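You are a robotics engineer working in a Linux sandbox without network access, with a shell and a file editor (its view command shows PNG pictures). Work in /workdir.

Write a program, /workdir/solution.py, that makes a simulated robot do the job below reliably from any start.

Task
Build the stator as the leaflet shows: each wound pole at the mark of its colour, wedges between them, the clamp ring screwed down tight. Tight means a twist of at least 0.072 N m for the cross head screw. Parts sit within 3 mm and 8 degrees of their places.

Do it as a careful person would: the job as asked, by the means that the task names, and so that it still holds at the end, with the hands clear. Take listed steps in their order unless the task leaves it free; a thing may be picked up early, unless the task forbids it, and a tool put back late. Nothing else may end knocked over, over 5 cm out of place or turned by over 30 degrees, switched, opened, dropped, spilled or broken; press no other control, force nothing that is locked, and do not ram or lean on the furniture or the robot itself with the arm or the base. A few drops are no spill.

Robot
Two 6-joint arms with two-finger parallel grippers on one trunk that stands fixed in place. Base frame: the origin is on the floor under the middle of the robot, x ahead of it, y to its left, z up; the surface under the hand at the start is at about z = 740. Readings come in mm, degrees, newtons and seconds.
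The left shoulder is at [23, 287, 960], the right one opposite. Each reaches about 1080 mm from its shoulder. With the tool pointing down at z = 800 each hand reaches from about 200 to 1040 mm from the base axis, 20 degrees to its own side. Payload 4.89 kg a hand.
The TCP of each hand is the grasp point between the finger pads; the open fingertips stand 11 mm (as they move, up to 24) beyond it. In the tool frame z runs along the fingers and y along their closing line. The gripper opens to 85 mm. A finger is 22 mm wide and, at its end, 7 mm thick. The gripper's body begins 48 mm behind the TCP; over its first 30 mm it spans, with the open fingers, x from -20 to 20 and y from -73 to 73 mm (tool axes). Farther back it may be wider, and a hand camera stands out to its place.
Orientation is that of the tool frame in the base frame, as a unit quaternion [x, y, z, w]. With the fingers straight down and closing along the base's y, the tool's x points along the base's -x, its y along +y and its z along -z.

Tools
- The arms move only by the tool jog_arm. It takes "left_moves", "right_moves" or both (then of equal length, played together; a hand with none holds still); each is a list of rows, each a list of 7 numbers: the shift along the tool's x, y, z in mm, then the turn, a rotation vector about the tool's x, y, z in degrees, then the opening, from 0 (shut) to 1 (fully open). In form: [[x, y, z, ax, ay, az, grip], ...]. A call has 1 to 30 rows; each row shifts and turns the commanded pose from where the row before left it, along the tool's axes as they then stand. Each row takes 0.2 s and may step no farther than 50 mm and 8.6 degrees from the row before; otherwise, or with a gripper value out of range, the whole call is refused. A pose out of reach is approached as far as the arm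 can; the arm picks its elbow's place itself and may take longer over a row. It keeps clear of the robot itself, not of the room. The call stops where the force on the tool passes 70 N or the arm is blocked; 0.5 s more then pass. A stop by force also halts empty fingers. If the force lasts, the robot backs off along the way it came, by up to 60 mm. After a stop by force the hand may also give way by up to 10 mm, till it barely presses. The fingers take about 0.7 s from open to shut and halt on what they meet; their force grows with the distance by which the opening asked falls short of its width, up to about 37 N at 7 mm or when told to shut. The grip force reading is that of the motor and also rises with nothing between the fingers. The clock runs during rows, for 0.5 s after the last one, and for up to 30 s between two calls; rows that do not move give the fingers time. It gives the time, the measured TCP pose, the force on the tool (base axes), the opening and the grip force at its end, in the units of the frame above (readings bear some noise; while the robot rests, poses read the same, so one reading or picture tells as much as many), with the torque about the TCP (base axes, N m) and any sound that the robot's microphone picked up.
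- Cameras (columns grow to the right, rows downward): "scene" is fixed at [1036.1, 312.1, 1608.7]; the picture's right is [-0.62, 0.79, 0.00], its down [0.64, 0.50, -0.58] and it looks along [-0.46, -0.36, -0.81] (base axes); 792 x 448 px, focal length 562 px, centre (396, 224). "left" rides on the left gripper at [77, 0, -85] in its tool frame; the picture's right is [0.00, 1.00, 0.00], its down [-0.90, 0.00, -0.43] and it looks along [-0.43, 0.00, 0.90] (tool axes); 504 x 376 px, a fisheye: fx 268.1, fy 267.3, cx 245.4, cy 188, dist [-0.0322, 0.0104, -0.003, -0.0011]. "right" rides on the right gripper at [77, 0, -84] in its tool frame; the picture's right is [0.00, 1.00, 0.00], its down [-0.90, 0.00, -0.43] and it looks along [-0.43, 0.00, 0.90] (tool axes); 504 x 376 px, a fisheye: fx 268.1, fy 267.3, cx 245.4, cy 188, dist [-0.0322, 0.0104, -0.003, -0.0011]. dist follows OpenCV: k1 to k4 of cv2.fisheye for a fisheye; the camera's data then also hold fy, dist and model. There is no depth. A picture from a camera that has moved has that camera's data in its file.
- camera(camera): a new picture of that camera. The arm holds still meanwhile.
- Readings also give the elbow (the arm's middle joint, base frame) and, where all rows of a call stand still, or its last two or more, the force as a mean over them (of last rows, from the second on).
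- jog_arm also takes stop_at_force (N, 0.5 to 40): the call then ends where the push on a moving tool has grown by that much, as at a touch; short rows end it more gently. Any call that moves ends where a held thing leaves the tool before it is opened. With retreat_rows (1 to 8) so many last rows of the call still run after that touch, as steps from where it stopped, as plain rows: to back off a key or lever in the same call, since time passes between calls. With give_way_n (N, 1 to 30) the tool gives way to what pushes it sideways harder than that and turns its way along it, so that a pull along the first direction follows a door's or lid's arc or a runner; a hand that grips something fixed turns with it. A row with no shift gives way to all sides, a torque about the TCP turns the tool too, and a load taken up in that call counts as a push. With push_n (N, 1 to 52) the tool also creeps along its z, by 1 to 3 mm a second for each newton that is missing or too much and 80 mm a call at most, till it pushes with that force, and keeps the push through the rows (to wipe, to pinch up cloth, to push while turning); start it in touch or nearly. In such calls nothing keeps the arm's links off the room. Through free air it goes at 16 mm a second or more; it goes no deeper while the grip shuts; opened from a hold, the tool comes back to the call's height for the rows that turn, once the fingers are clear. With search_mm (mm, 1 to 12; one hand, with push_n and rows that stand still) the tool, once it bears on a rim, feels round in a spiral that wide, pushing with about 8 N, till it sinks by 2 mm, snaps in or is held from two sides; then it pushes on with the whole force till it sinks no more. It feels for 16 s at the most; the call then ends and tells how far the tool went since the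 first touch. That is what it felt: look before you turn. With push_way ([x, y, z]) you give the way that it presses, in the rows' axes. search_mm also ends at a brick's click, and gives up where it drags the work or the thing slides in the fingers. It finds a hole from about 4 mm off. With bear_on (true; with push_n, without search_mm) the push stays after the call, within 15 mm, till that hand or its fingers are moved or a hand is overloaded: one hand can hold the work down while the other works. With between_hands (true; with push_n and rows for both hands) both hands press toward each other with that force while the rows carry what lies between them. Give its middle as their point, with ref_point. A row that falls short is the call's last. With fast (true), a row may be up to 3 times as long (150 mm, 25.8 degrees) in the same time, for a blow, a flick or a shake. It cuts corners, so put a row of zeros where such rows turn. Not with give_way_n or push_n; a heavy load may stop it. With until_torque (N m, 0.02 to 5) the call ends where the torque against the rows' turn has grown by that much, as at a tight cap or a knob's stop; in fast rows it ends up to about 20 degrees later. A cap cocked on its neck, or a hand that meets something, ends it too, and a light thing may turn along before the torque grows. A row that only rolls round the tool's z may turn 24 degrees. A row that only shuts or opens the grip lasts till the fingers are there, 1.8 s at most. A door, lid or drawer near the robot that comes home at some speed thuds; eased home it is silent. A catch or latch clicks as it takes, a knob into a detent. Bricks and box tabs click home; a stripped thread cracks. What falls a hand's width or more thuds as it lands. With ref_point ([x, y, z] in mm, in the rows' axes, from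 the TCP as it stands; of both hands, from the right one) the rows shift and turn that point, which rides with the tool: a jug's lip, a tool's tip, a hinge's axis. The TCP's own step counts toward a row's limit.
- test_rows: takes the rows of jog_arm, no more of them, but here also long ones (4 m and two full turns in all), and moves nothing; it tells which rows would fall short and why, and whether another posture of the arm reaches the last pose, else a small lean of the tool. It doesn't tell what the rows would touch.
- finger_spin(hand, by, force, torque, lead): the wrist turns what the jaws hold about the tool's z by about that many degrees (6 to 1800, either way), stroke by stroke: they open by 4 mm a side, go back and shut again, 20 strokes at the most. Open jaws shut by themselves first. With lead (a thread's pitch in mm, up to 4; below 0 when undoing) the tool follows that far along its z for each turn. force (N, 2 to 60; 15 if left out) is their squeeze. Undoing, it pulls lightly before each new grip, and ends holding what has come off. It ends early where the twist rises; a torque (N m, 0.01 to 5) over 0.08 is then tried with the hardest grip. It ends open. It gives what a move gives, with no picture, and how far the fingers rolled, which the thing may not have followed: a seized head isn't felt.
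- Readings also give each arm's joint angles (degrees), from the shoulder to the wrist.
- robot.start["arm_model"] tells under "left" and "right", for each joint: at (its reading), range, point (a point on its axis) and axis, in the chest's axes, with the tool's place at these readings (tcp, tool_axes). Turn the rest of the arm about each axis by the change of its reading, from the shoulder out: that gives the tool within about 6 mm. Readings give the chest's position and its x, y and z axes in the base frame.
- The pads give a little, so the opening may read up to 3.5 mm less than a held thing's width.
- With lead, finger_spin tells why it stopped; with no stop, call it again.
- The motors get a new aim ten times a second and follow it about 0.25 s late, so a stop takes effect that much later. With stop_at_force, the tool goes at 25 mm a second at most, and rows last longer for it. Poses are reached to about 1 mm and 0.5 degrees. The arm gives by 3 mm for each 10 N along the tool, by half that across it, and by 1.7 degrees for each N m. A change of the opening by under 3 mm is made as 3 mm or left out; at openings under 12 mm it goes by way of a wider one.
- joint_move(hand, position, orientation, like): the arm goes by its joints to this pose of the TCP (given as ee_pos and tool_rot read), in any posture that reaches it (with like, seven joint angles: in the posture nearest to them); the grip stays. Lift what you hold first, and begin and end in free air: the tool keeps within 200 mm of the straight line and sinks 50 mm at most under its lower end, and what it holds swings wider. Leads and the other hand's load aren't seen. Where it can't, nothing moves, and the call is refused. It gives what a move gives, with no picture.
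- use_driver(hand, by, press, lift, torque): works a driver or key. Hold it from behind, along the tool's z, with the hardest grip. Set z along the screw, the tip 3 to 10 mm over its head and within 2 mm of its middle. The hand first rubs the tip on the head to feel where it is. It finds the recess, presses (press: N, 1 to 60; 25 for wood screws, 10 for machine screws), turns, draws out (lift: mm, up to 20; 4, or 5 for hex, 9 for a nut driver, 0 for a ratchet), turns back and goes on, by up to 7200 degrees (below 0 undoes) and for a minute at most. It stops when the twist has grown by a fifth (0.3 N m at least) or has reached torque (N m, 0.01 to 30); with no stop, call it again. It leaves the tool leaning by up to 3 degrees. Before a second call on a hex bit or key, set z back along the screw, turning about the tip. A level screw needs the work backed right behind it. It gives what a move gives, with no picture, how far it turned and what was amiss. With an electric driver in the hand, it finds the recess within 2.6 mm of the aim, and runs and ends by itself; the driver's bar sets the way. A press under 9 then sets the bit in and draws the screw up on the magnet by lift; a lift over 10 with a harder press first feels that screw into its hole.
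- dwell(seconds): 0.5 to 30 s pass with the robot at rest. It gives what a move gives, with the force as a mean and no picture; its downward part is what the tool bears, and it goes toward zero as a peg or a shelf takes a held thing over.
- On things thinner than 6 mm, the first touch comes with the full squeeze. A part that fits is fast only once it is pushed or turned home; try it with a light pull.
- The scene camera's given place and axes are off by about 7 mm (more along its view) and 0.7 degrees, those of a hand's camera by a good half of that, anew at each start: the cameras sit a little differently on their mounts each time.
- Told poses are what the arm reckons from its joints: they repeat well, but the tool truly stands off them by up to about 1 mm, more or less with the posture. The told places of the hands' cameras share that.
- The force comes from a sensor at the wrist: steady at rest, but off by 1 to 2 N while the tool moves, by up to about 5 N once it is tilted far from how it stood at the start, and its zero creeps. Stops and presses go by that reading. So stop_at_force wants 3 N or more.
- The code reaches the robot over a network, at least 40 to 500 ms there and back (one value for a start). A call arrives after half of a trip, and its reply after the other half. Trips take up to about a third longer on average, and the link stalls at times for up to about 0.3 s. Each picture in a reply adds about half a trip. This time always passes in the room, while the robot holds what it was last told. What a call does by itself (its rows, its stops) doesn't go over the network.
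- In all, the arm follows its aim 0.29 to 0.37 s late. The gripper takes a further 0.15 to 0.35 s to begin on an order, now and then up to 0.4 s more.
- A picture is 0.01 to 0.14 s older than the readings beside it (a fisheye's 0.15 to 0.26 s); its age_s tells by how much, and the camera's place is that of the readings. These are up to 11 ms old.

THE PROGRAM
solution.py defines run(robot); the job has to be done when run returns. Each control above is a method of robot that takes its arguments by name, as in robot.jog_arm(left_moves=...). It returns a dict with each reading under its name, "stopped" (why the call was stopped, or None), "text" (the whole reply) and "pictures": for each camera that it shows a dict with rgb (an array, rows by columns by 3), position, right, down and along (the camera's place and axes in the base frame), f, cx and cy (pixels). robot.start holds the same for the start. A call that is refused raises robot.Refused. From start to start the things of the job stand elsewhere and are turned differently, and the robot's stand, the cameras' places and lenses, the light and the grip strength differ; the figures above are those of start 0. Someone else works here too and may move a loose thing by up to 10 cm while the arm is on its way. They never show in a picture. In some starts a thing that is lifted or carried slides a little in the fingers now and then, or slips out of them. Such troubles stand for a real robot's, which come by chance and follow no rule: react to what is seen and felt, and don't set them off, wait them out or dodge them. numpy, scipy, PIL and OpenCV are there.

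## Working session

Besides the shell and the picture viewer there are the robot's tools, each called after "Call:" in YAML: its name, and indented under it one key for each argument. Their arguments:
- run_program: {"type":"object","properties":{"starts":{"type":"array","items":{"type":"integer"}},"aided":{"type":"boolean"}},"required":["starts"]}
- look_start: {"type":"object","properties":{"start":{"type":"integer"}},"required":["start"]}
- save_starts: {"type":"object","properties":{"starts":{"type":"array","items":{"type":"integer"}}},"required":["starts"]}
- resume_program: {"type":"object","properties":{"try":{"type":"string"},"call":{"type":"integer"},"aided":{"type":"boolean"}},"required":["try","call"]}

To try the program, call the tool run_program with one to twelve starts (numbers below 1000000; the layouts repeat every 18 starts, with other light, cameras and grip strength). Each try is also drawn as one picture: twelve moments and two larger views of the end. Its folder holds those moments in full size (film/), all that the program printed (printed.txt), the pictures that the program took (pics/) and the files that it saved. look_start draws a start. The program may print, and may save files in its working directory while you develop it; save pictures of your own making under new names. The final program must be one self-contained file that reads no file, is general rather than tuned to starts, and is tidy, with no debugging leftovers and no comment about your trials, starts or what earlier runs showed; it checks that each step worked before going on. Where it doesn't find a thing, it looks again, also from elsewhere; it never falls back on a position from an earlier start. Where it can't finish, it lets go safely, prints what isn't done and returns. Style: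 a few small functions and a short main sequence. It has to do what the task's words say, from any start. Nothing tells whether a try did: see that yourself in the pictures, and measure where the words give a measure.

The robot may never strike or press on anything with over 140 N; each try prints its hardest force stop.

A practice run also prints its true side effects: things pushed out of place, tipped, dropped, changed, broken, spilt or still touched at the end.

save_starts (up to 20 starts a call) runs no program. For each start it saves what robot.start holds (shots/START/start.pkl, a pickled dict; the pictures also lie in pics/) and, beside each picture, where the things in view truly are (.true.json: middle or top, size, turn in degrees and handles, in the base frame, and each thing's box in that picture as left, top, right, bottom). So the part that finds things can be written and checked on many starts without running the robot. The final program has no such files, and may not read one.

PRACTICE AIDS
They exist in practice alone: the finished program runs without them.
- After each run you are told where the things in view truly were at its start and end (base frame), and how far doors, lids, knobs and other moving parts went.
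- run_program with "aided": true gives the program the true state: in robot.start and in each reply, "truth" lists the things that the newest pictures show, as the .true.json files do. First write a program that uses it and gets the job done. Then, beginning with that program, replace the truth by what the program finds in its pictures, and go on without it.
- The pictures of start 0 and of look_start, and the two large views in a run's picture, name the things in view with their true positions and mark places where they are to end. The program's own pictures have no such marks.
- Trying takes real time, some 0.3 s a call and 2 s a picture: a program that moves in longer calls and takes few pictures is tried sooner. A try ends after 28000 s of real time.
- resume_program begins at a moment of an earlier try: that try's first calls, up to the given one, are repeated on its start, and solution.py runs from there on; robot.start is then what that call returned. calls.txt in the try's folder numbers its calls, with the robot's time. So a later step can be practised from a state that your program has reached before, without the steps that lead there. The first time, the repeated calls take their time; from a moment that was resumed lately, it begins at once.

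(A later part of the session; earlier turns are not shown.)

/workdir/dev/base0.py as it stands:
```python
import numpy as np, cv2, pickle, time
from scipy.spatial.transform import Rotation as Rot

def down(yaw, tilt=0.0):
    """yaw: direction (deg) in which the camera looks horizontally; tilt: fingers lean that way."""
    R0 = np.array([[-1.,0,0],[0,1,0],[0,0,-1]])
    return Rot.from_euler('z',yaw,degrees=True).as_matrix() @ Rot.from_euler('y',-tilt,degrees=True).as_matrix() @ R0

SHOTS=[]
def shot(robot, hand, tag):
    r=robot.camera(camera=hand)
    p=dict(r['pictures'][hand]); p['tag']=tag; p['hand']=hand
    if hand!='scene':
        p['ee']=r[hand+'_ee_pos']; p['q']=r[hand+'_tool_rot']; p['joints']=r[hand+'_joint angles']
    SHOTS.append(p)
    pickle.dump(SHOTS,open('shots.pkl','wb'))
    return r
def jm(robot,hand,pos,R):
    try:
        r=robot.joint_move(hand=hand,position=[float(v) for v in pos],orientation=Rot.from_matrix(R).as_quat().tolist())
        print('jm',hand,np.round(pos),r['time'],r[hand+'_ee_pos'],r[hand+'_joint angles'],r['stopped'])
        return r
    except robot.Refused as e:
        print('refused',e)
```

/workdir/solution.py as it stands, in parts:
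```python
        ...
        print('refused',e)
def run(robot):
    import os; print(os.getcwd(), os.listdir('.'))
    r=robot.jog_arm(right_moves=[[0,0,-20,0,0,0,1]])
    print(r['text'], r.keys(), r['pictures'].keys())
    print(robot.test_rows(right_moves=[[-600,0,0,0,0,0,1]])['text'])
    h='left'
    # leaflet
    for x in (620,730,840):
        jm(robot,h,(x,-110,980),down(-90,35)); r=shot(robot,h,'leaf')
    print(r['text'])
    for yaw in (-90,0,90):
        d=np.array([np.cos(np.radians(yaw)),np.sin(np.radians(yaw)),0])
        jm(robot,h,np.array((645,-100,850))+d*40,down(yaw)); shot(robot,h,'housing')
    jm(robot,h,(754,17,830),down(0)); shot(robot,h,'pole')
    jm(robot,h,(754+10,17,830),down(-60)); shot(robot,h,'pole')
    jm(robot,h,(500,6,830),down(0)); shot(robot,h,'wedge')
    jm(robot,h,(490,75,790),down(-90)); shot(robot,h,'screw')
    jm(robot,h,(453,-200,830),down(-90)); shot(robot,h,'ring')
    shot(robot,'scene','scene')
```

Call:
run_program:
  starts: [1]
  aided: true

```text
start 1: the program crashed; ended at 4 s after 4 calls; force stops 0; side effects: none; picture: runs/003_start1/film.png
truly, at the start (base frame, mm): insulating disc middle [818.0, -200.0, 749.0], turned 121.0 degrees; red wound pole middle [754.0, 17.0, 768.0], turned -112.0 degrees; yellow wound pole middle [802.0, -80.0, 768.0], turned -70.0 degrees; blue wound pole middle [950.0, -95.0, 768.0], turned -57.0 degrees; red wound pole middle [862.0, -67.0, 768.0], turned -67.0 degrees; yellow wound pole middle [743.0, 95.0, 768.0], turned -119.0 degrees; blue wound pole middle [920.0, 66.0, 768.0], turned -103.0 degrees; slot wedge middle [500.0, 6.0, 771.0], turned -90.0 degrees; slot wedge middle [450.0, 6.0, 771.0], turned -90.0 degrees; slot wedge middle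 [400.0, 6.0, 771.0], turned -90.0 degrees; slot wedge middle [500.0, -44.0, 771.0], turned -90.0 degrees; slot wedge middle [450.0, -44.0, 771.0], turned -90.0 degrees; slot wedge middle [400.0, -44.0, 771.0], turned -90.0 degrees; clamp ring middle [453.0, -192.0, 745.0], turned -114.0 degrees; cross head screw middle [506.0, 75.0, 753.0], turned -180.0 degrees; cross head screw middle [470.0, 75.0, 753.0], turned -180.0 degrees
truly, at the end (base frame, mm): insulating disc middle [818.0, -200.0, 749.0], turned 121.0 degrees; red wound pole middle [754.0, 17.0, 768.0], turned -112.0 degrees; yellow wound pole middle [802.0, -80.0, 768.0], turned -70.0 degrees; blue wound pole middle [950.0, -95.0, 768.0], turned -57.0 degrees; red wound pole middle [862.0, -67.0, 768.0], turned -67.0 degrees; yellow wound pole middle [743.0, 95.0, 768.0], turned -119.0 degrees; blue wound pole middle [920.0, 66.0, 768.0], turned -103.0 degrees; slot wedge middle [500.0, 6.0, 771.0], turned -90.0 degrees; slot wedge middle [450.0, 6.0, 771.0], turned -90.0 degrees; slot wedge middle [400.0, 6.0, 771.0], turned -90.0 degrees; slot wedge middle [500.0, -44.0, 771.0], turned -90.0 degrees; slot wedge middle [450.0, -44.0, 771.0], turned -90.0 degrees; slot wedge middle [400.0, -44.0, 771.0], turned -90.0 degrees; clamp ring middle [453.0, -192.0, 745.0], turned -114.0 degrees; cross head screw middle [506.0, 75.0, 753.0], turned -180.0 degrees; cross head screw middle [470.0, 75.0, 753.0], turned -180.0 degrees
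/workdir/runs/003_start1 ['.link', 'solution.py', 'printed.txt', 'pics']
time: 1.7
left_ee_pos: [605.9, 147.2, 1105.5]
left_tool_rot: [-0.001, 1.0, 0.0, -0.001]
left_contact_force: [-0.2, 0.0, 0.2]
left_torque: [0.0, -0.02, 0.0]
left_gripper_width: 85.1
left_grasp_force: 0.0
left_joint angles: [13.9, 14.2, 0.0, 79.3, 93.5, 90.0, 14.0]
left_elbow: [159.9, 387.9, 1372.0]
right_ee_pos: [623.0, -289.4, 1094.9]
right_tool_rot: [0.0, 1.0, 0.0, 0.0]
right_contact_force: [-0.4, 0.2, -0.9]
right_torque: [-0.03, -0.1, -0.02]
right_gripper_width: 85.1
right_grasp_force: 0.0
right_joint angles: [-0.3, 9.8, 0.0, 86.3, 96.1, 90.0, -0.4]
right_elbow: [133.0, -412.9, 1379.0]
right joints allow a turn about the tool's z of: [170.0, -170.0]
chest position: [0.0, 0.0, 960.0]
chest axes: [[1.0, 0.0, 0.0], [0.0, 1.0, 0.0], [0.0, 0.0, 1.0]] dict_keys(['stopped', 'text', 'time', 'left_ee_pos', 'left_tool_rot', 'left_contact_force', 'left_torque', 'left_gripper_width', 'left_grasp_force', 'left_joint angles', 'left_elbow', 'right_ee_pos', 'right_tool_rot', 'right_contact_force', 'right_torque', 'right_gripper_width', 'right_grasp_force', 'right_joint angles', 'right_elbow', "right joints allow a turn about the tool's z of", 'chest position', 'chest axes', 'truth', 'pictures']) dict_keys([])
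right hand would fall short: row 1 (row 1: joint 3 at its end (1 is at the shoulder); short by 337.0 mm and 0.0 degrees; no clear posture reaches the last pose from here)
jm left [ 620 -110  980] 4.2 [619.6, -110.1, 980.4] [23.7, 31.3, 0.0, 84.5, 131.5, 58.3, -62.0] None
Traceback (most recent call last):
  File "solution.py", line 33, in run
    jm(robot,h,(x,-110,980),down(-90,35)); r=shot(robot,h,'leaf')
                                             ~~~~^^^^^^^^^^^^^^^^
  File "solution.py", line 14, in shot
    p['ee']=r[hand+'_ee_pos']; p['q']=r[hand+'_tool_rot']; p['joints']=r[hand+'_joint angles']
            ~^^^^^^^^^^^^^^^^
KeyError: 'left_ee_pos'
```

```bash
cd /workdir; python3 - <<'EOF'
s=open('dev/base0.py').read()
s=s.replace("p['ee']=r[hand+'_ee_pos']; p['q']=r[hand+'_tool_rot']; p['joints']=r[hand+'_joint angles']","l=LAST[0]; p['ee']=l[hand+'_ee_pos']; p['q']=l[hand+'_tool_rot']; p['joints']=l[hand+'_joint angles']; p['truth']=r.get('truth')")
s=s.replace("SHOTS=[]","SHOTS=[]; LAST=[None]").replace("        return r\n    except","        LAST[0]=r\n        return r\n    except")
open('dev/base0.py','w').write(s)
t=open('solution.py').read()
open('solution.py','w').write(s+t[t.index('def run('):])
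EOF
```

```text
(no output)
```

Call:
run_program:
  starts: [1]
  aided: true

```text
start 1: the program ran to its end; ended at 28 s after 25 calls; force stops 0; side effects: none; picture: runs/004_start1/film.png
truly, at the start (base frame, mm): insulating disc middle [818.0, -200.0, 749.0], turned 121.0 degrees; red wound pole middle [754.0, 17.0, 768.0], turned -112.0 degrees; yellow wound pole middle [802.0, -80.0, 768.0], turned -70.0 degrees; blue wound pole middle [950.0, -95.0, 768.0], turned -57.0 degrees; red wound pole middle [862.0, -67.0, 768.0], turned -67.0 degrees; yellow wound pole middle [743.0, 95.0, 768.0], turned -119.0 degrees; blue wound pole middle [920.0, 66.0, 768.0], turned -103.0 degrees; slot wedge middle [500.0, 6.0, 771.0], turned -90.0 degrees; slot wedge middle [450.0, 6.0, 771.0], turned -90.0 degrees; slot wedge middle [400.0, 6.0, 771.0], turned -90.0 degrees; slot wedge middle [500.0, -44.0, 771.0], turned -90.0 degrees; slot wedge middle [450.0, -44.0, 771.0], turned -90.0 degrees; slot wedge middle [400.0, -44.0, 771.0], turned -90.0 degrees; clamp ring middle [453.0, -192.0, 745.0], turned -114.0 degrees; cross head screw middle [506.0, 75.0, 753.0], turned -180.0 degrees; cross head screw middle [470.0, 75.0, 753.0], turned -180.0 degrees
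truly, at the end (base frame, mm): insulating disc middle [818.0, -200.0, 749.0], turned 121.0 degrees; red wound pole middle [754.0, 17.0, 768.0], turned -112.0 degrees; yellow wound pole middle [802.0, -80.0, 768.0], turned -70.0 degrees; blue wound pole middle [950.0, -95.0, 768.0], turned -57.0 degrees; red wound pole middle [862.0, -67.0, 768.0], turned -67.0 degrees; yellow wound pole middle [743.0, 95.0, 768.0], turned -119.0 degrees; blue wound pole middle [920.0, 66.0, 768.0], turned -103.0 degrees; slot wedge middle [500.0, 6.0, 771.0], turned -90.0 degrees; slot wedge middle [451.0, -11.0, 763.0], turned -90.0 degrees; slot wedge middle [400.0, 6.0, 771.0], turned -90.0 degrees; slot wedge middle [500.0, -44.0, 771.0], turned -90.0 degrees; slot wedge middle [451.0, -83.0, 757.0], turned 90.0 degrees; slot wedge middle [400.0, -44.0, 771.0], turned -90.0 degrees; clamp ring middle [453.0, -192.0, 745.0], turned -114.0 degrees; cross head screw middle [506.0, 75.0, 753.0], turned -180.0 degrees; cross head screw middle [470.0, 75.0, 753.0], turned -180.0 degrees
s']
time: 1.7
left_ee_pos: [605.9, 147.2, 1105.5]
left_tool_rot: [-0.001, 1.0, 0.0, -0.001]
left_contact_force: [-0.2, 0.1, 0.3]
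left_torque: [-0.01, -0.02, 0.0]
left_gripper_width: 85.1
left_grasp_force: 0.0
left_joint angles: [13.9, 14.2, 0.0, 79.3, 93.5, 90.0, 14.0]
left_elbow: [159.9, 387.9, 1372.0]
right_ee_pos: [623.0, -289.4, 1094.8]
right_tool_rot: [0.0, 1.0, 0.0, 0.0]
right_contact_force: [-0.2, 0.2, -0.3]
right_torque: [-0.05, -0.06, -0.02]
right_gripper_width: 85.1
right_grasp_force: 0.0
right_joint angles: [-0.3, 9.8, 0.0, 86.3, 96.1, 90.0, -0.4]
right_elbow: [133.0, -412.9, 1379.0]
right joints allow a turn about the tool's z of: [170.0, -170.0]
chest position: [0.0, 0.0, 960.0]
chest axes: [[1.0, 0.0, 0.0], [0.0, 1.0, 0.0], [0.0, 0.0, 1.0]] dict_keys(['stopped', 'text', 'time', 'left_ee_pos', 'left_tool_rot', 'left_contact_force', 'left_torque', 'left_gripper_width', 'left_grasp_force', 'left_joint angles', 'left_elbow', 'right_ee_pos', 'right_tool_rot', 'right_contact_force', 'right_torque', 'right_gripper_width', 'right_grasp_force', 'right_joint angles', 'right_elbow', "right joints allow a turn about the tool's z of", 'chest position', 'chest axes', 'truth', 'pictures']) dict_keys([])
right hand would fall short: row 1 (row 1: joint 3 at its end (1 is at the shoulder); short by 337.0 mm and 0.0 degrees; no clear posture reaches the last pose from here)
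jm left [ 620 -110  980] 4.2 [620.1, -110.0, 980.1] [23.6, 31.4, 0.0, 84.6, 131.6, 58.2, -62.0] None
jm left [ 730 -110  980] 5.8 [730.4, -109.7, 979.8] [20.3, 43.5, 0.0, 63.4, 120.4, 57.3, -65.9] None
jm left [ 840 -110  980] 7.6 [839.9, -109.8, 979.7] [17.8, 61.2, 0.0, 29.9, 103.1, 56.8, -68.8] None
taken
jm left [ 645. -140.  850.] 9.4 [645.0, -140.6, 850.4] [34.2, 51.1, 0.0, 59.0, 110.1, 89.8, -55.7] None
jm left [ 685. -100.  850.] 12.2 [685.4, -100.1, 850.3] [30.2, 51.5, 0.0, 58.2, 109.8, 89.9, 30.3] None
jm left [645. -60. 850.] 15.1 [644.3, -59.7, 850.2] [29.2, 43.6, 0.0, 73.2, 117.0, 90.0, 119.2] None
jm left [754  17 830] 18.1 [753.8, 17.0, 829.8] [20.6, 51.1, 0.0, 62.3, 113.4, 90.1, 20.6] None
jm left [764  17 830] 20.5 [763.9, 17.2, 830.0] [20.2, 52.3, 0.0, 59.9, 112.2, 89.8, -39.8] None
jm left [500   6 830] 23.0 [500.0, 6.2, 830.4] [30.3, 27.8, 0.0, 104.5, 132.5, 89.8, 30.4] None
jm left [490  75 790] 26.0 [490.2, 74.8, 790.0] [24.6, 26.8, 0.0, 114.8, 141.5, 89.8, -65.2] None
jm left [ 453 -200  830] 27.8 [452.7, -200.1, 830.0] [47.1, 42.3, 0.0, 78.6, 120.9, 89.9, -42.6] None
```

```bash
cd /workdir; ls runs/004_start1 runs/004_start1/pics; cat runs/004_start1/calls.txt | head -30; cat > dev/mont.py <<'EOF'
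import sys
from PIL import Image
def mont(files,out,scale=1,cols=2,crop=None):
    ims=[Image.open(f).convert('RGB') for f in files]
    if crop: ims=[i.crop(crop) for i in ims]
    ims=[i.resize((int(i.width*scale),int(i.height*scale)),Image.LANCZOS) for i in ims]
    w=max(i.width for i in ims);h=max(i.height for i in ims)
    W=Image.new('RGB',(w*cols,h*((len(ims)+cols-1)//cols)))
    for n,i in enumerate(ims): W.paste(i,((n%cols)*w,(n//cols)*h))
    W.save(out)
if __name__=='__main__':
    mont(sys.argv[4:],sys.argv[1],float(sys.argv[2]),int(sys.argv[3]))
EOF
python3 -c "
import pickle
from PIL import Image
S=pickle.load(open('runs/004_start1/shots.pkl','rb'))
for i,s in enumerate(S): Image.fromarray(s['rgb']).save(f'/tmp/s{i}.png')
Image.fromarray(S[0]['rgb']).rotate(180).save('/tmp/s0.png');Image.fromarray(S[1]['rgb']).rotate(180).save('/tmp/s1.png');Image.fromarray(S[2]['rgb']).rotate(180).save('/tmp/s2.png')
"; python3 dev/mont.py /tmp/a.png 3 1 /tmp/s0.png;  python3 dev/mont.py /tmp/b.png 3 1 /tmp/s3.png
```

```text
runs/004_start1:
calls.txt
film
film.png
pics
printed.txt
shots.pkl
solution.py

runs/004_start1/pics:
000_left.json
000_left.png
000_right.json
000_right.png
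000_scene.json
000_scene.png
004_left.json
004_left.png
007_left.json
007_left.png
009_left.json
009_left.png
011_left.json
011_left.png
014_left.json
014_left.png
016_left.json
016_left.png
019_left.json
019_left.png
021_left.json
021_left.png
023_left.json
023_left.png
026_left.json
026_left.png
028_left.json
028_left.png
029_scene.json
029_scene.png
1 1.7 s jog_arm
2 1.8 s test_rows
3 4.2 s joint_move
4 4.3 s camera
5 5.8 s joint_move
6 5.9 s camera
7 7.6 s joint_move
8 7.7 s camera
9 9.4 s joint_move
10 9.5 s camera
11 12.2 s joint_move
12 12.3 s camera
13 15.1 s joint_move
14 15.2 s camera
15 18.1 s joint_move
16 18.2 s camera
17 20.5 s joint_move
18 20.6 s camera
19 23.0 s joint_move
20 23.1 s camera
21 26.0 s joint_move
22 26.1 s camera
23 27.8 s joint_move
24 27.9 s camera
25 28.1 s camera
```

View /tmp/a.png

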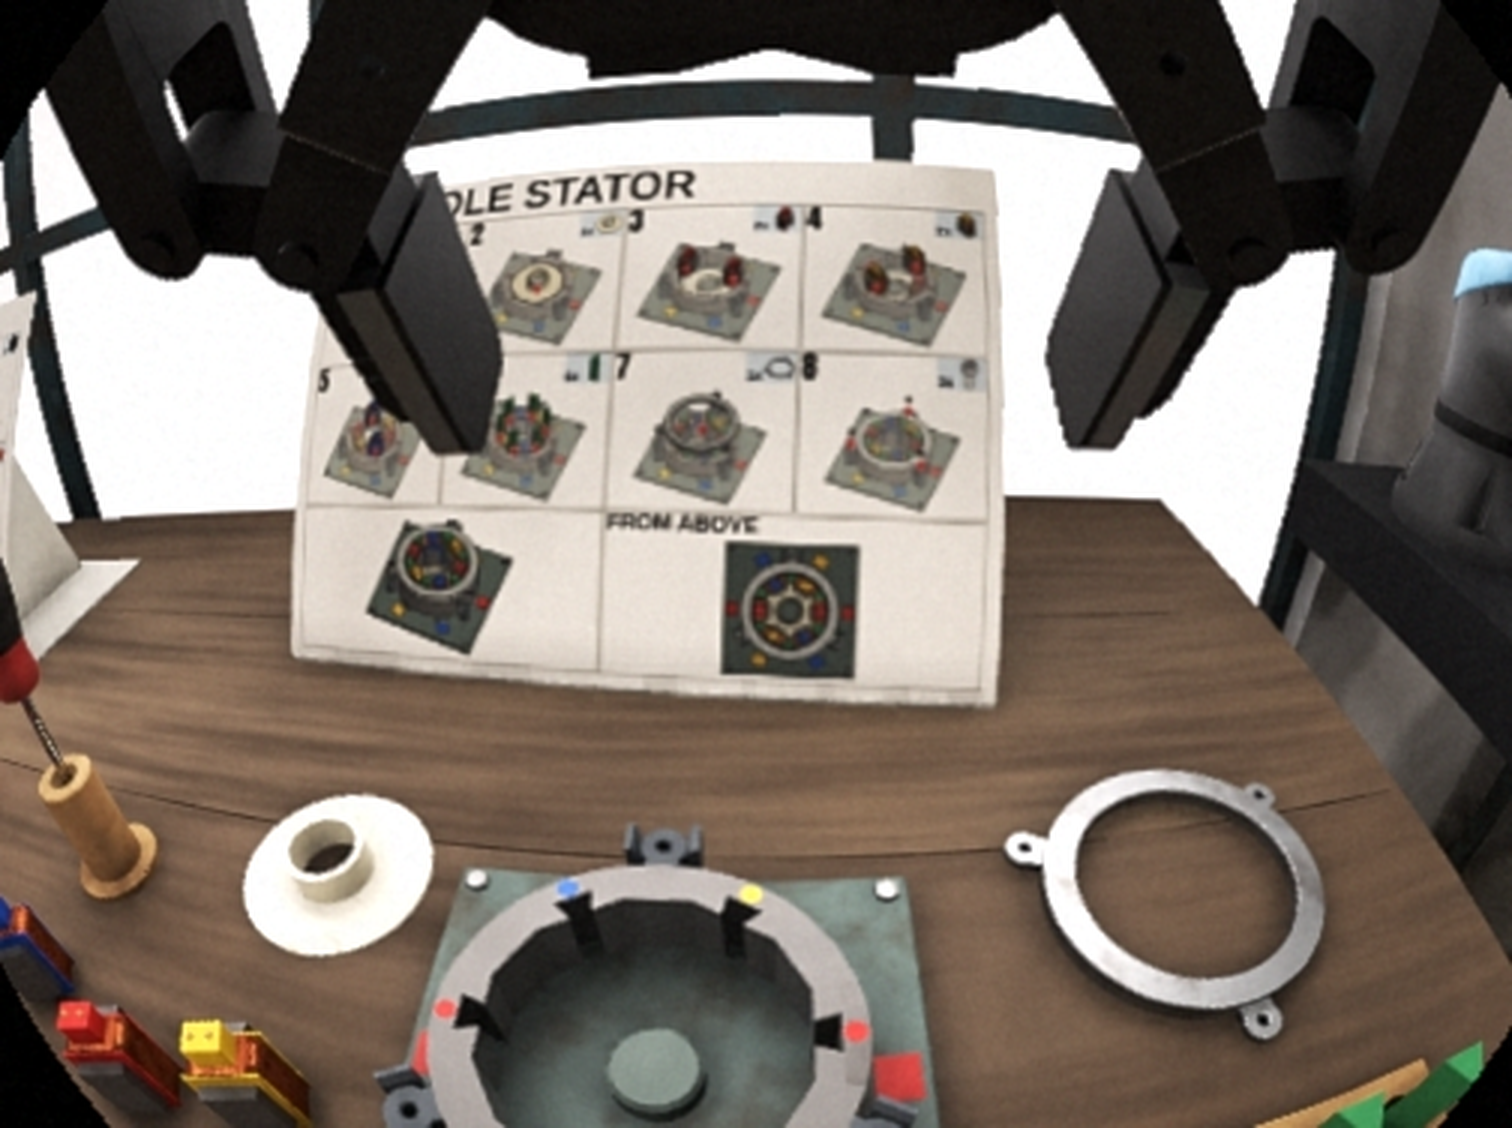

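View /tmp/b.png

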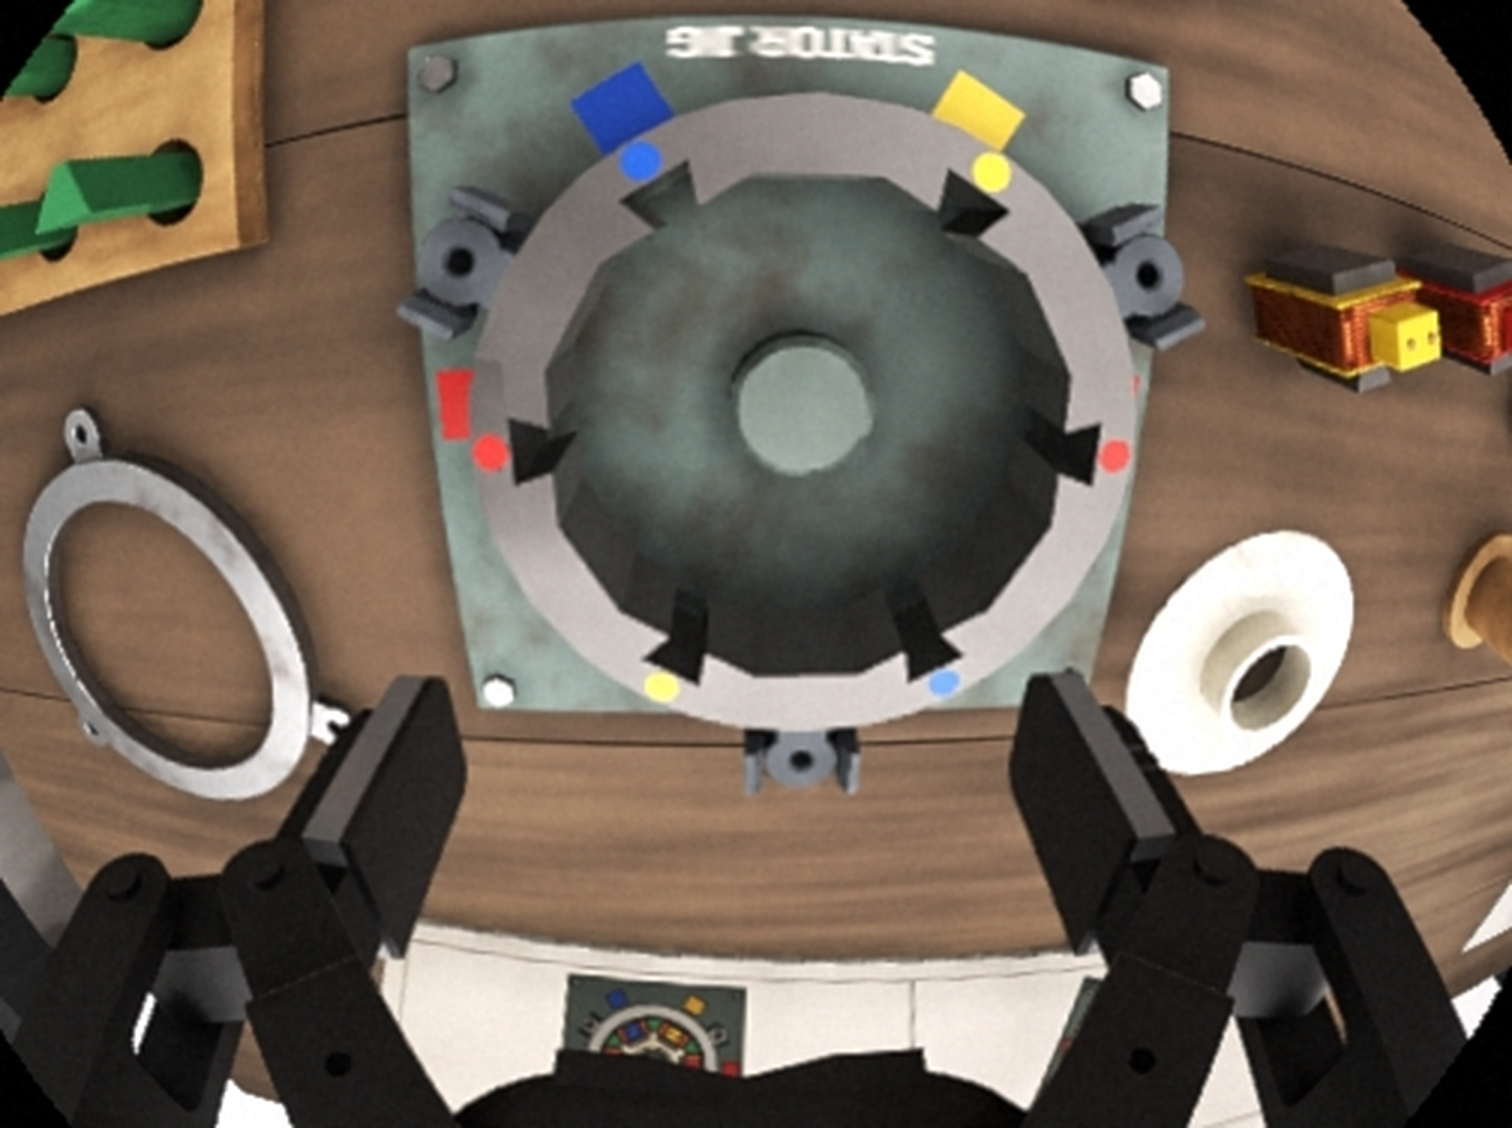

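```bash
cd /workdir; python3 dev/mont.py /tmp/a.png 2 2 /tmp/s6.png /tmp/s7.png /tmp/s8.png /tmp/s9.png;  python3 dev/mont.py /tmp/b.png 2 2 /tmp/s4.png /tmp/s5.png /tmp/s10.png /tmp/s2.png
```

```text
(no output)
```

View /tmp/a.png

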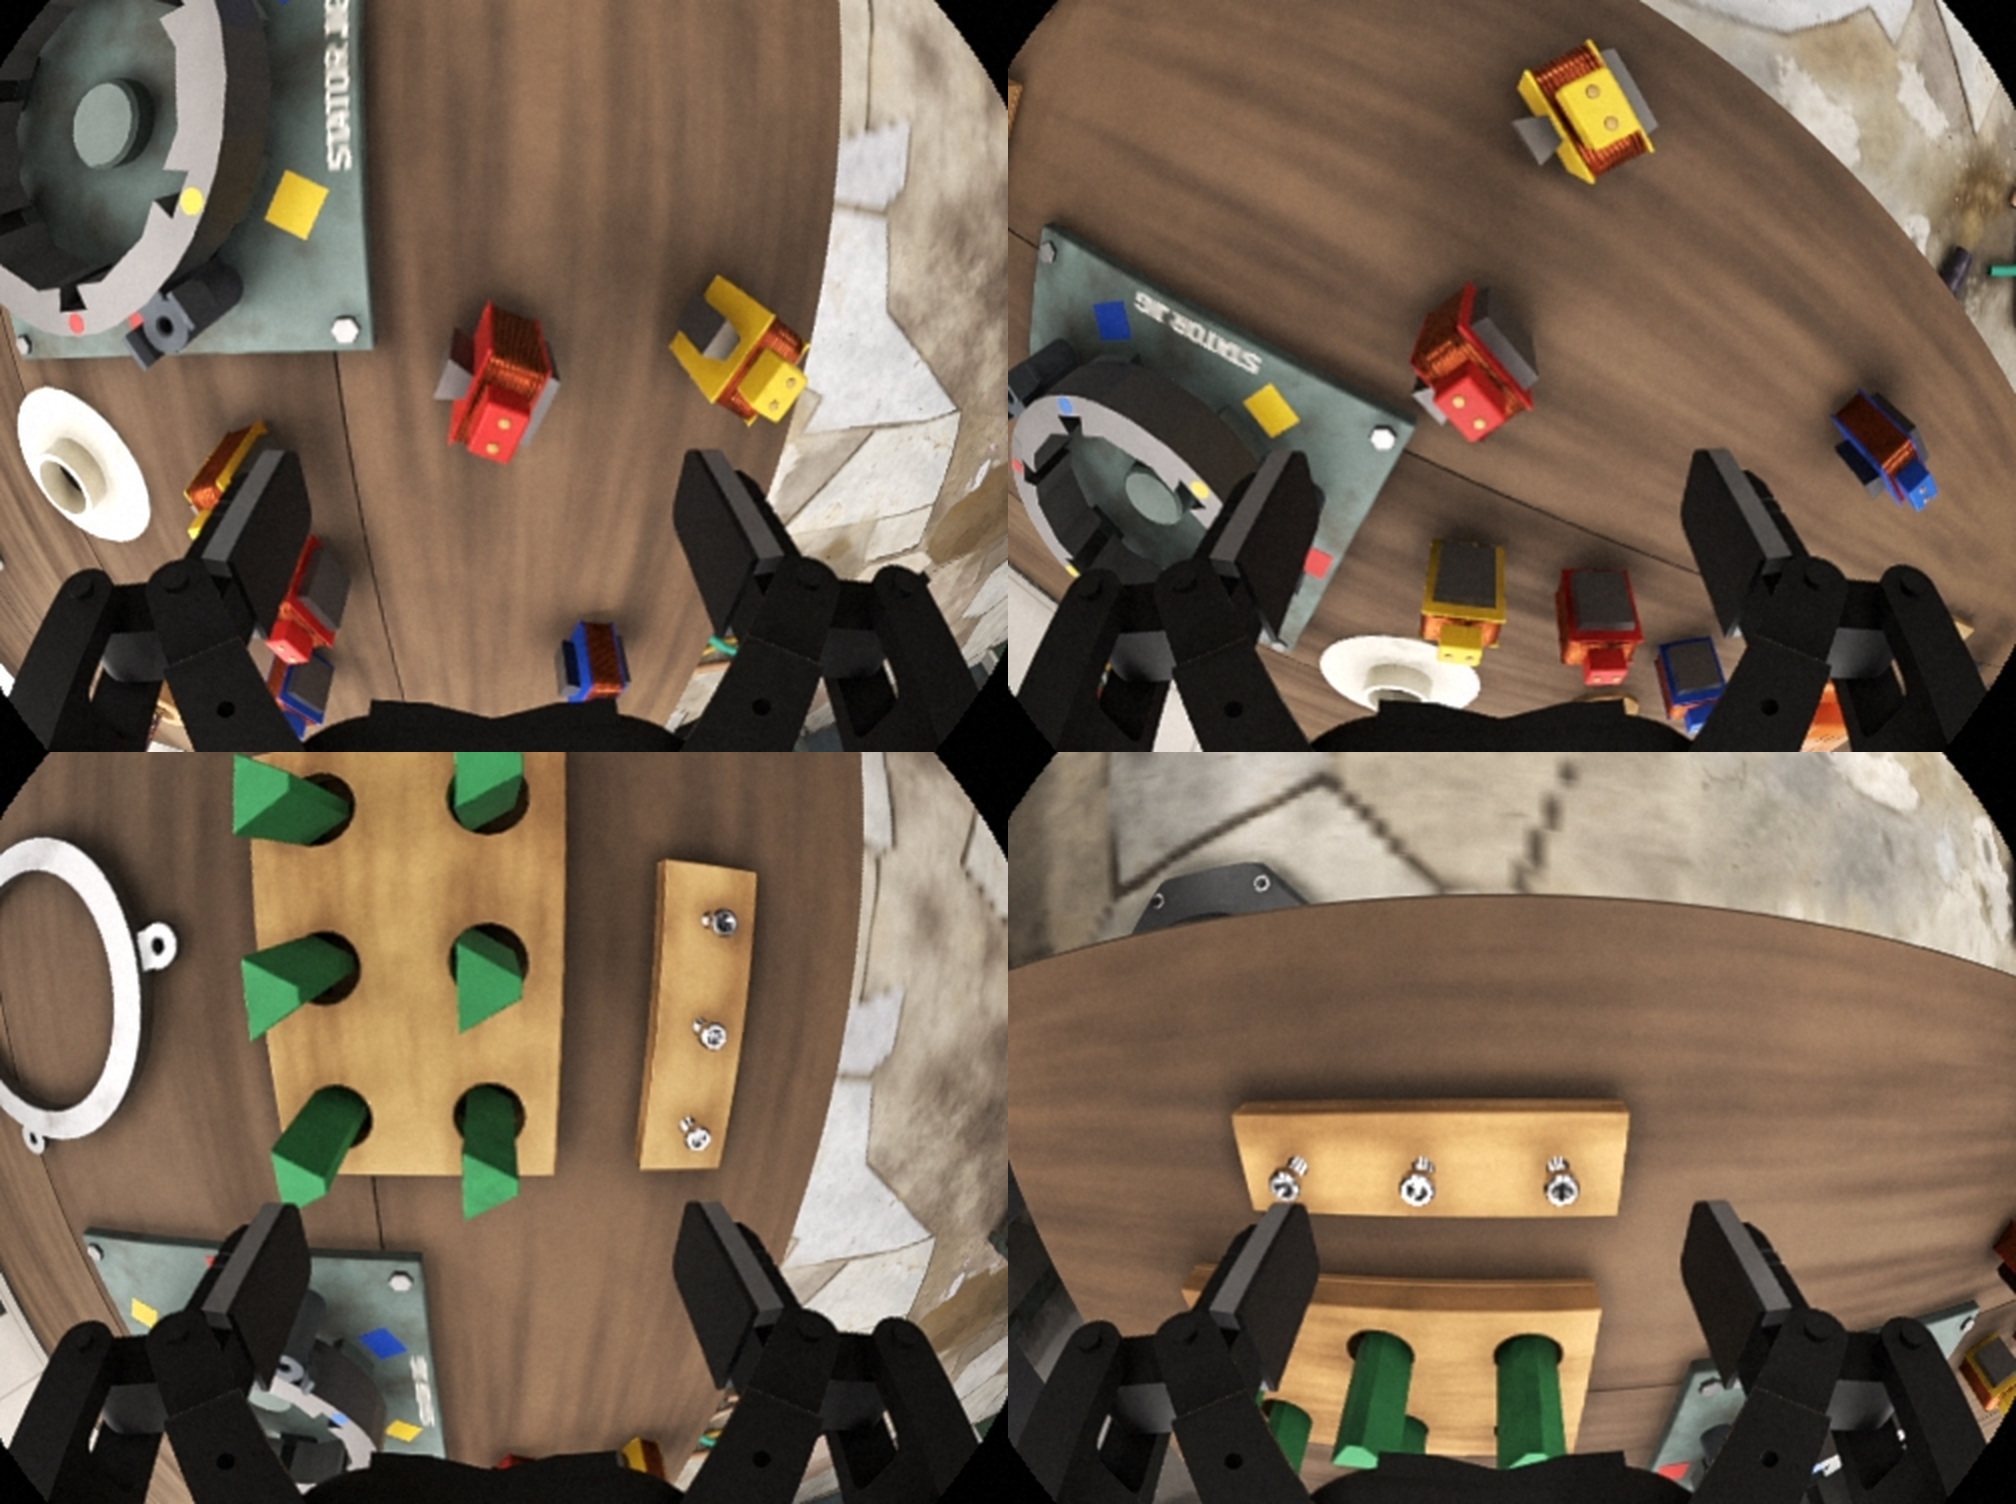

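View /tmp/b.png

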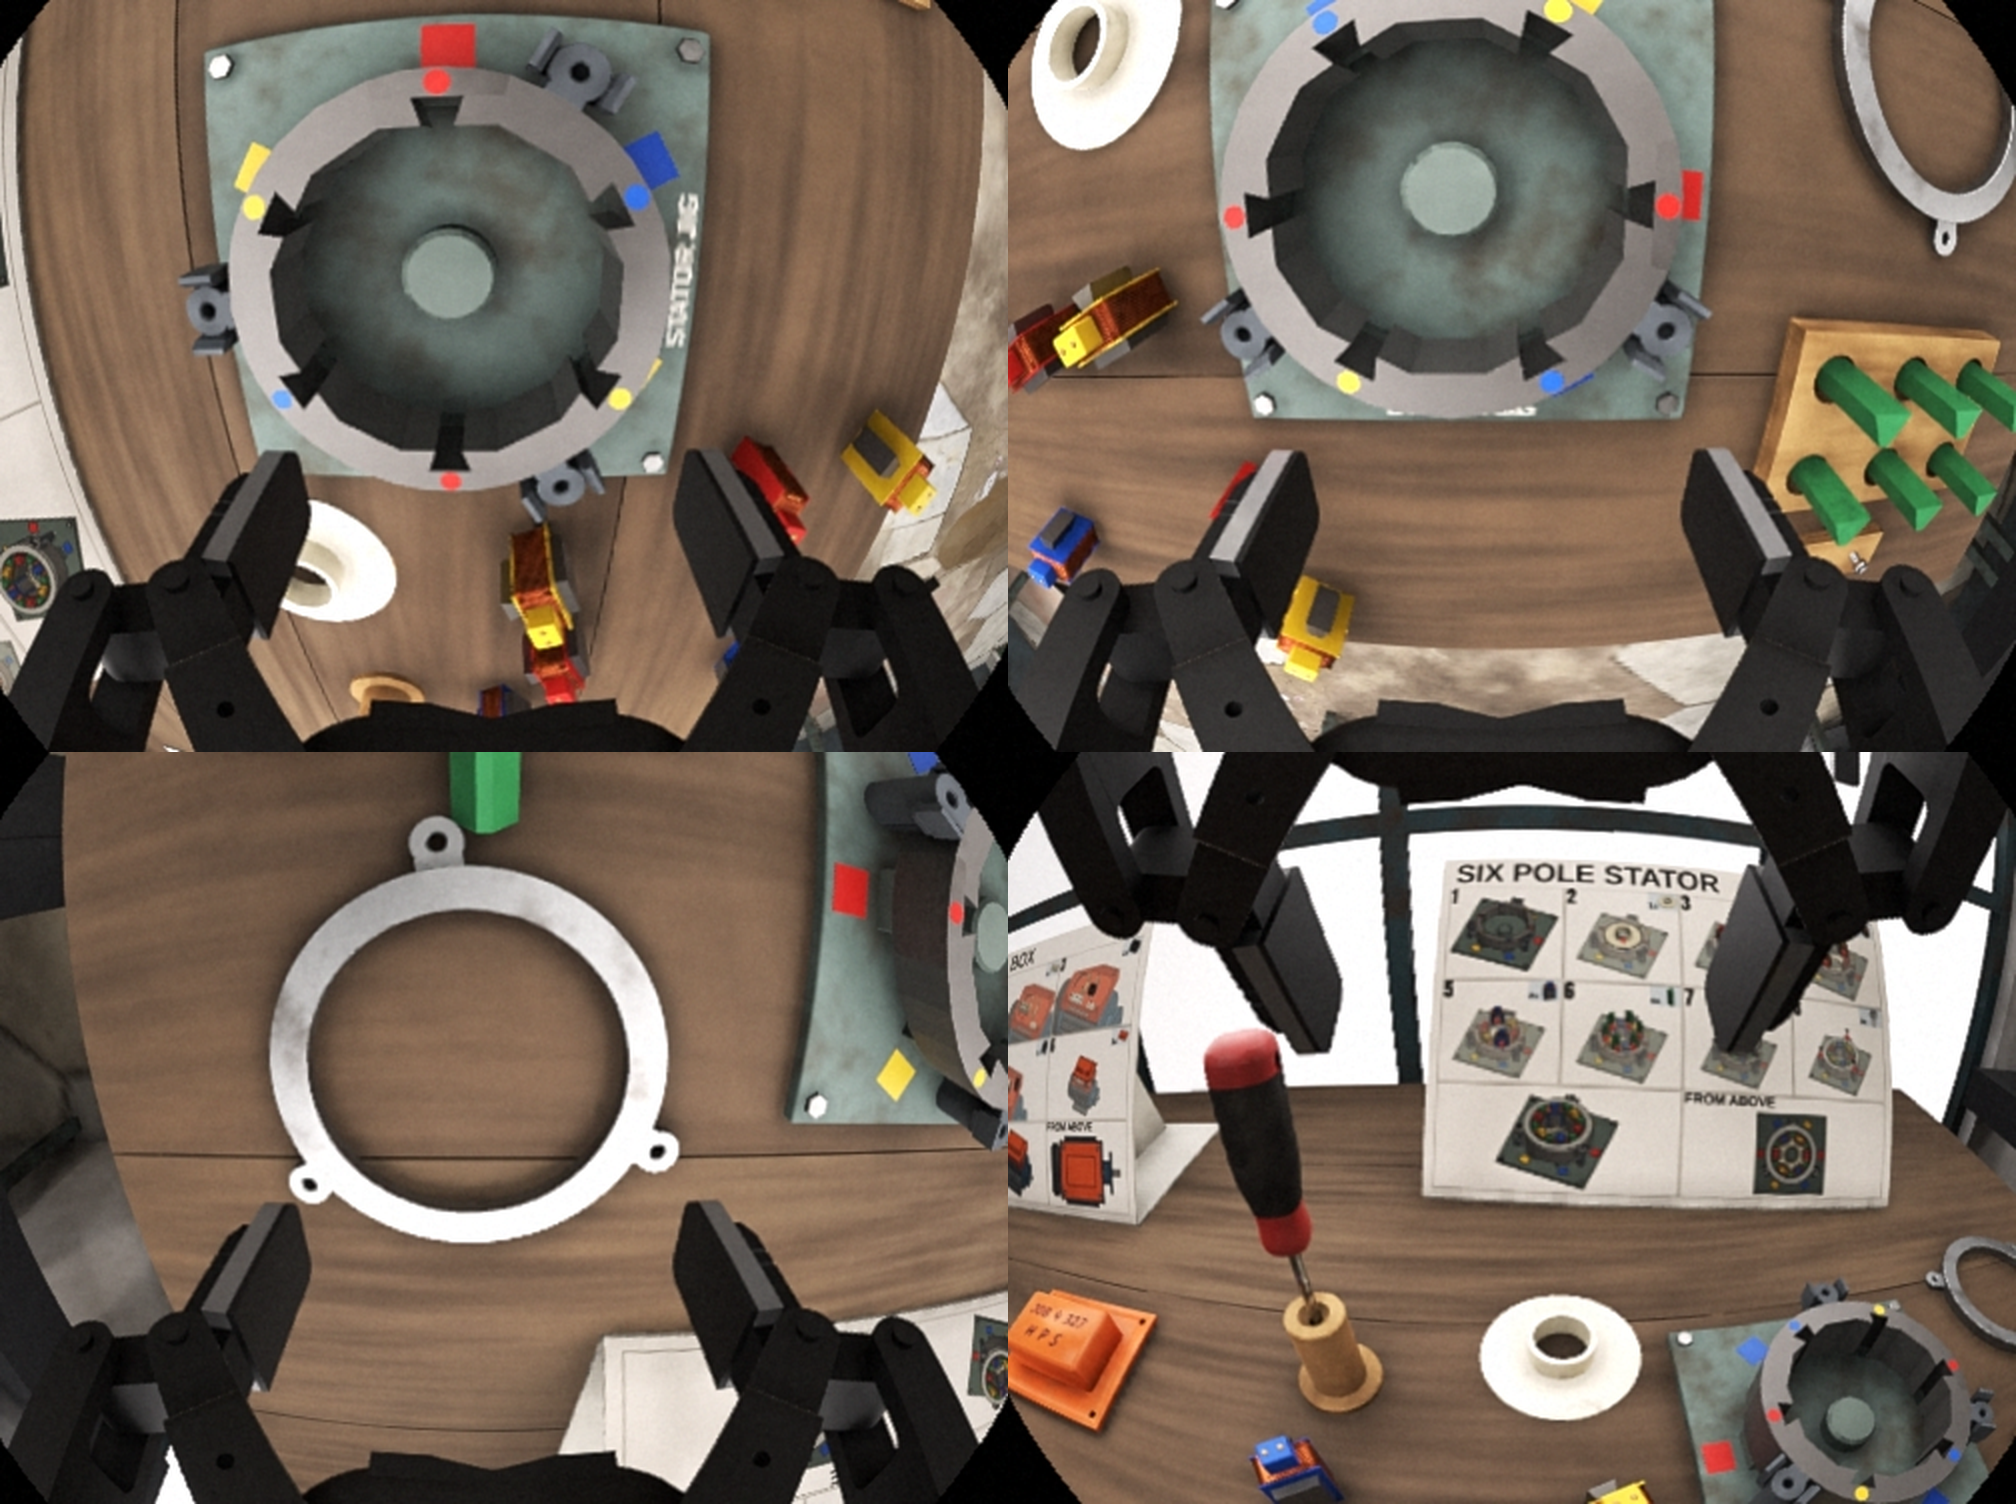

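```bash
cd /workdir; cat > dev/geo.py <<'EOF'
import numpy as np, cv2, pickle
from scipy.spatial.transform import Rotation as Rot
from scipy.optimize import least_squares
class V:
    def __init__(s,p,corr=np.zeros(6)):
        s.p=p; s.rgb=p['rgb']; s.f=np.array([p['f'],p.get('fy',p['f'])]); s.c=np.array([p['cx'],p['cy']]); s.k=p.get('dist')
        R=np.array([p['right'],p['down'],p['along']]).T
        U,_,Vt=np.linalg.svd(R); s.R0=U@Vt; s.t0=np.array(p['position'],float); s.set(corr)
    def set(s,corr):
        s.t=s.t0+s.R0@corr[:3]; s.R=s.R0@Rot.from_rotvec(np.radians(corr[3:6])).as_matrix(); return s
    def proj(s,P):
        q=(np.asarray(P,float)-s.t)@s.R
        if s.k is None: return q[...,:2]/q[...,2:]*s.f+s.c
        r=np.hypot(q[...,0],q[...,1])+1e-12; th=np.arctan2(r,q[...,2]); t2=th*th; k=s.k
        d=th*(1+t2*(k[0]+t2*(k[1]+t2*(k[2]+t2*k[3]))))
        return q[...,:2]*(d/r)[...,None]*s.f+s.c
    def ray(s,uv):
        m=(np.asarray(uv,float)-s.c)/s.f
        if s.k is None: q=np.concatenate([m,np.ones(m.shape[:-1]+(1,))],-1); q/=np.linalg.norm(q,axis=-1,keepdims=True); return q@s.R.T
        d=np.linalg.norm(m,axis=-1)+1e-12; th=d.copy(); k=s.k
        for _ in range(8):
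            t2=th*th; th=d/(1+t2*(k[0]+t2*(k[1]+t2*(k[2]+t2*k[3]))))
        return np.concatenate([m*(np.sin(th)/d)[...,None],np.cos(th)[...,None]],-1)@s.R.T
    def at(s,uv,z):
        r=s.ray(uv); return s.t+r*((z-s.t[2])/r[...,2])[...,None]
    def plane(s,o,ex,ey,half,res,grid=None):
        g=np.arange(-half,half+1e-6,res); X,Y=np.meshgrid(g,-g)
        P=np.asarray(o,float)+X[...,None]*np.asarray(ex,float)+Y[...,None]*np.asarray(ey,float)
        uv=s.proj(P).astype(np.float32); im=cv2.remap(s.rgb,uv[...,0],uv[...,1],cv2.INTER_CUBIC)
        if grid:
            im=im.copy()
            for v in np.arange(-(half//grid)*grid,half+1e-6,grid):
                i=int(round((v+half)/res))
                for w in np.arange(-(half//grid)*grid,half+1e-6,grid):
                    j=int(round((w+half)/res)); cv2.drawMarker(im,(i,j),(0,255,255) if v and w else (255,0,255),cv2.MARKER_CROSS,5,1)
                cv2.putText(im,f'{v:g}',(i-6,10),0,0.35,(255,255,255)); cv2.putText(im,f'{-v:g}',(0,i+3),0,0.35,(255,255,255))
        return im
    def top(s,o,half,res,yaw=0,grid=None):
        a=np.radians(yaw); return s.plane(o,[np.cos(a),np.sin(a),0],[-np.sin(a),np.cos(a),0],half,res,grid)
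def save(f,im): cv2.imwrite(f,np.ascontiguousarray(im[...,::-1]))
def tile(ims,cols):
    h=max(i.shape[0] for i in ims);w=max(i.shape[1] for i in ims)
    W=np.zeros((h*((len(ims)+cols-1)//cols),w*cols,3),np.uint8)
    for n,i in enumerate(ims): W[(n//cols)*h:(n//cols)*h+i.shape[0],(n%cols)*w:(n%cols)*w+i.shape[1]]=i
    return W
def tri(vs,uvs):
    A=np.zeros((3,3));b=np.zeros(3)
    for v,uv in zip(vs,uvs):
        r=v.ray(uv);M=np.eye(3)-np.outer(r,r);A+=M;b+=M@v.t
    return np.linalg.solve(A,b)
EOF
cat > /tmp/c1.py <<'EOF'
import sys; sys.path.insert(0,'/workdir/dev')
from geo import *
S=pickle.load(open('/workdir/runs/004_start1/shots.pkl','rb'))
vs=[V(s) for s in S]
obs={3:{0:(1114/3,456/3),1:(991/3,172/3),2:(641/3,161/3),3:(490/3,453/3),4:(661/3,687/3),5:(944/3,682/3)},
 4:{0:(451/2,481/2),1:(620/2,398/2),2:(637/2,197/2),3:(437/2,81/2),4:(254/2,207/2),5:(282/2,399/2)},
 5:{0:((1234-1008)/2,217/2),1:((1349-1008)/2,382/2),2:((1552-1008)/2,382/2),3:((1668-1008)/2,206/2),5:((1325-1008)/2,22/2)},
 6:{0:(76/2,324/2),1:(191/2,201/2)},
 7:{1:((1200-1008)/2,490/2),2:((1065-1008)/2,405/2)},
 0:{0:(503-445/3,375-1008/3),5:(503-568/3,375-888/3),4:(503-751/3,375-894/3),3:(503-856/3,375-1030/3)},
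 2:{0:(503-(1775-1008)/2,375-(1416-752)/2),1:(503-(1862-1008)/2,375-(1493-752)/2),2:(503-(1954-1008)/2,375-(1455-752)/2),4:(503-(1880-1008)/2,375-(1310-752)/2)},
 10:{3:(957/2,(913-752)/2)}}
def refine(v,uv):
    u,w=int(round(uv[0])),int(round(uv[1])); r=9 if v.t[2]<950 else 4
    a=v.rgb[w-r:w+r+1,u-r:u+r+1].astype(float); ch=a.max(2)-a.min(2)
    m=(ch>ch[r,r]*0.55).astype(np.uint8); n,l=cv2.connectedComponents(m); m=l==l[r,r]
    ys,xs=np.nonzero(m); return np.array([xs.mean()+u-r,ys.mean()+w-r]),m.sum()
O=[]
for i,o in obs.items():
    for k,uv in o.items():
        p,n=refine(vs[i],uv)
        if np.linalg.norm(p-uv)>1.5: print('skip',i,k,p,uv); p=np.array(uv)-0.3
        O.append((i,k,p))
def res(x):
    out=[]
    for i,k,p in O:
        a=np.radians(x[9]+60*k); P=x[6:9]+x[10]*np.array([np.cos(a),np.sin(a),0])
        out+=list(vs[i].set(x[:6]).proj(P)-p)
    return np.array(out)
r=least_squares(res,[0,0,0,0,0,0,650,-100,780,0,60],loss='soft_l1')
print(r.x.round(2)); 
for o,e in zip(O,r.fun.reshape(-1,2)): print(o[:2],e.round(1),end='; ')
np.save('/tmp/c1.npy',r.x)
x=r.x
for v in vs[:-1]: v.set(x[:6])
save('/tmp/a.png',vs[4].top(x[6:9],90,0.125,x[9],5))
EOF
python3 /tmp/c1.py
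```

```text
skip 5 3 [331.85    102.41875] (330.0, 103.0)
skip 5 5 [156.77697842   9.0647482 ] (158.5, 11.0)
[ 7.6000e-01  4.1600e+00  5.0100e+00  1.1000e-01 -1.2000e-01  2.3000e-01
  6.5981e+02 -1.1521e+02  7.8645e+02 -1.0000e-02  6.2760e+01]
(3, 0) [0.4 0.4]; (3, 1) [0.2 0. ]; (3, 2) [ 0.4 -0. ]; (3, 3) [0.5 0.3]; (3, 4) [0.3 0.7]; (3, 5) [0.6 0.7]; (4, 0) [-0.2 -0.7]; (4, 1) [-0.3 -0.3]; (4, 2) [-0.4 -0.6]; (4, 3) [-0.2 -0.2]; (4, 4) [ 0.3 -0.7]; (4, 5) [ 0.1 -1. ]; (5, 0) [0.1 0.3]; (5, 1) [-0.2  0.4]; (5, 2) [-0.1  0.3]; (5, 3) [-0.4  0.2]; (5, 5) [-0.2  0.6]; (6, 0) [-0.1 -0. ]; (6, 1) [-0.3  0. ]; (7, 1) [ 0.2 -0.3]; (7, 2) [ 0.3 -0.5]; (0, 0) [0.1 0. ]; (0, 5) [0.1 0.2]; (0, 4) [0.1 0.2]; (0, 3) [-0.   0.1]; (2, 0) [-0.4 -0.1]; (2, 1) [-0.4 -0. ]; (2, 2) [-0.2 -0.2]; (2, 4) [-0.5  0.2]; (10, 3) [-0.1 -0.2]; 
```

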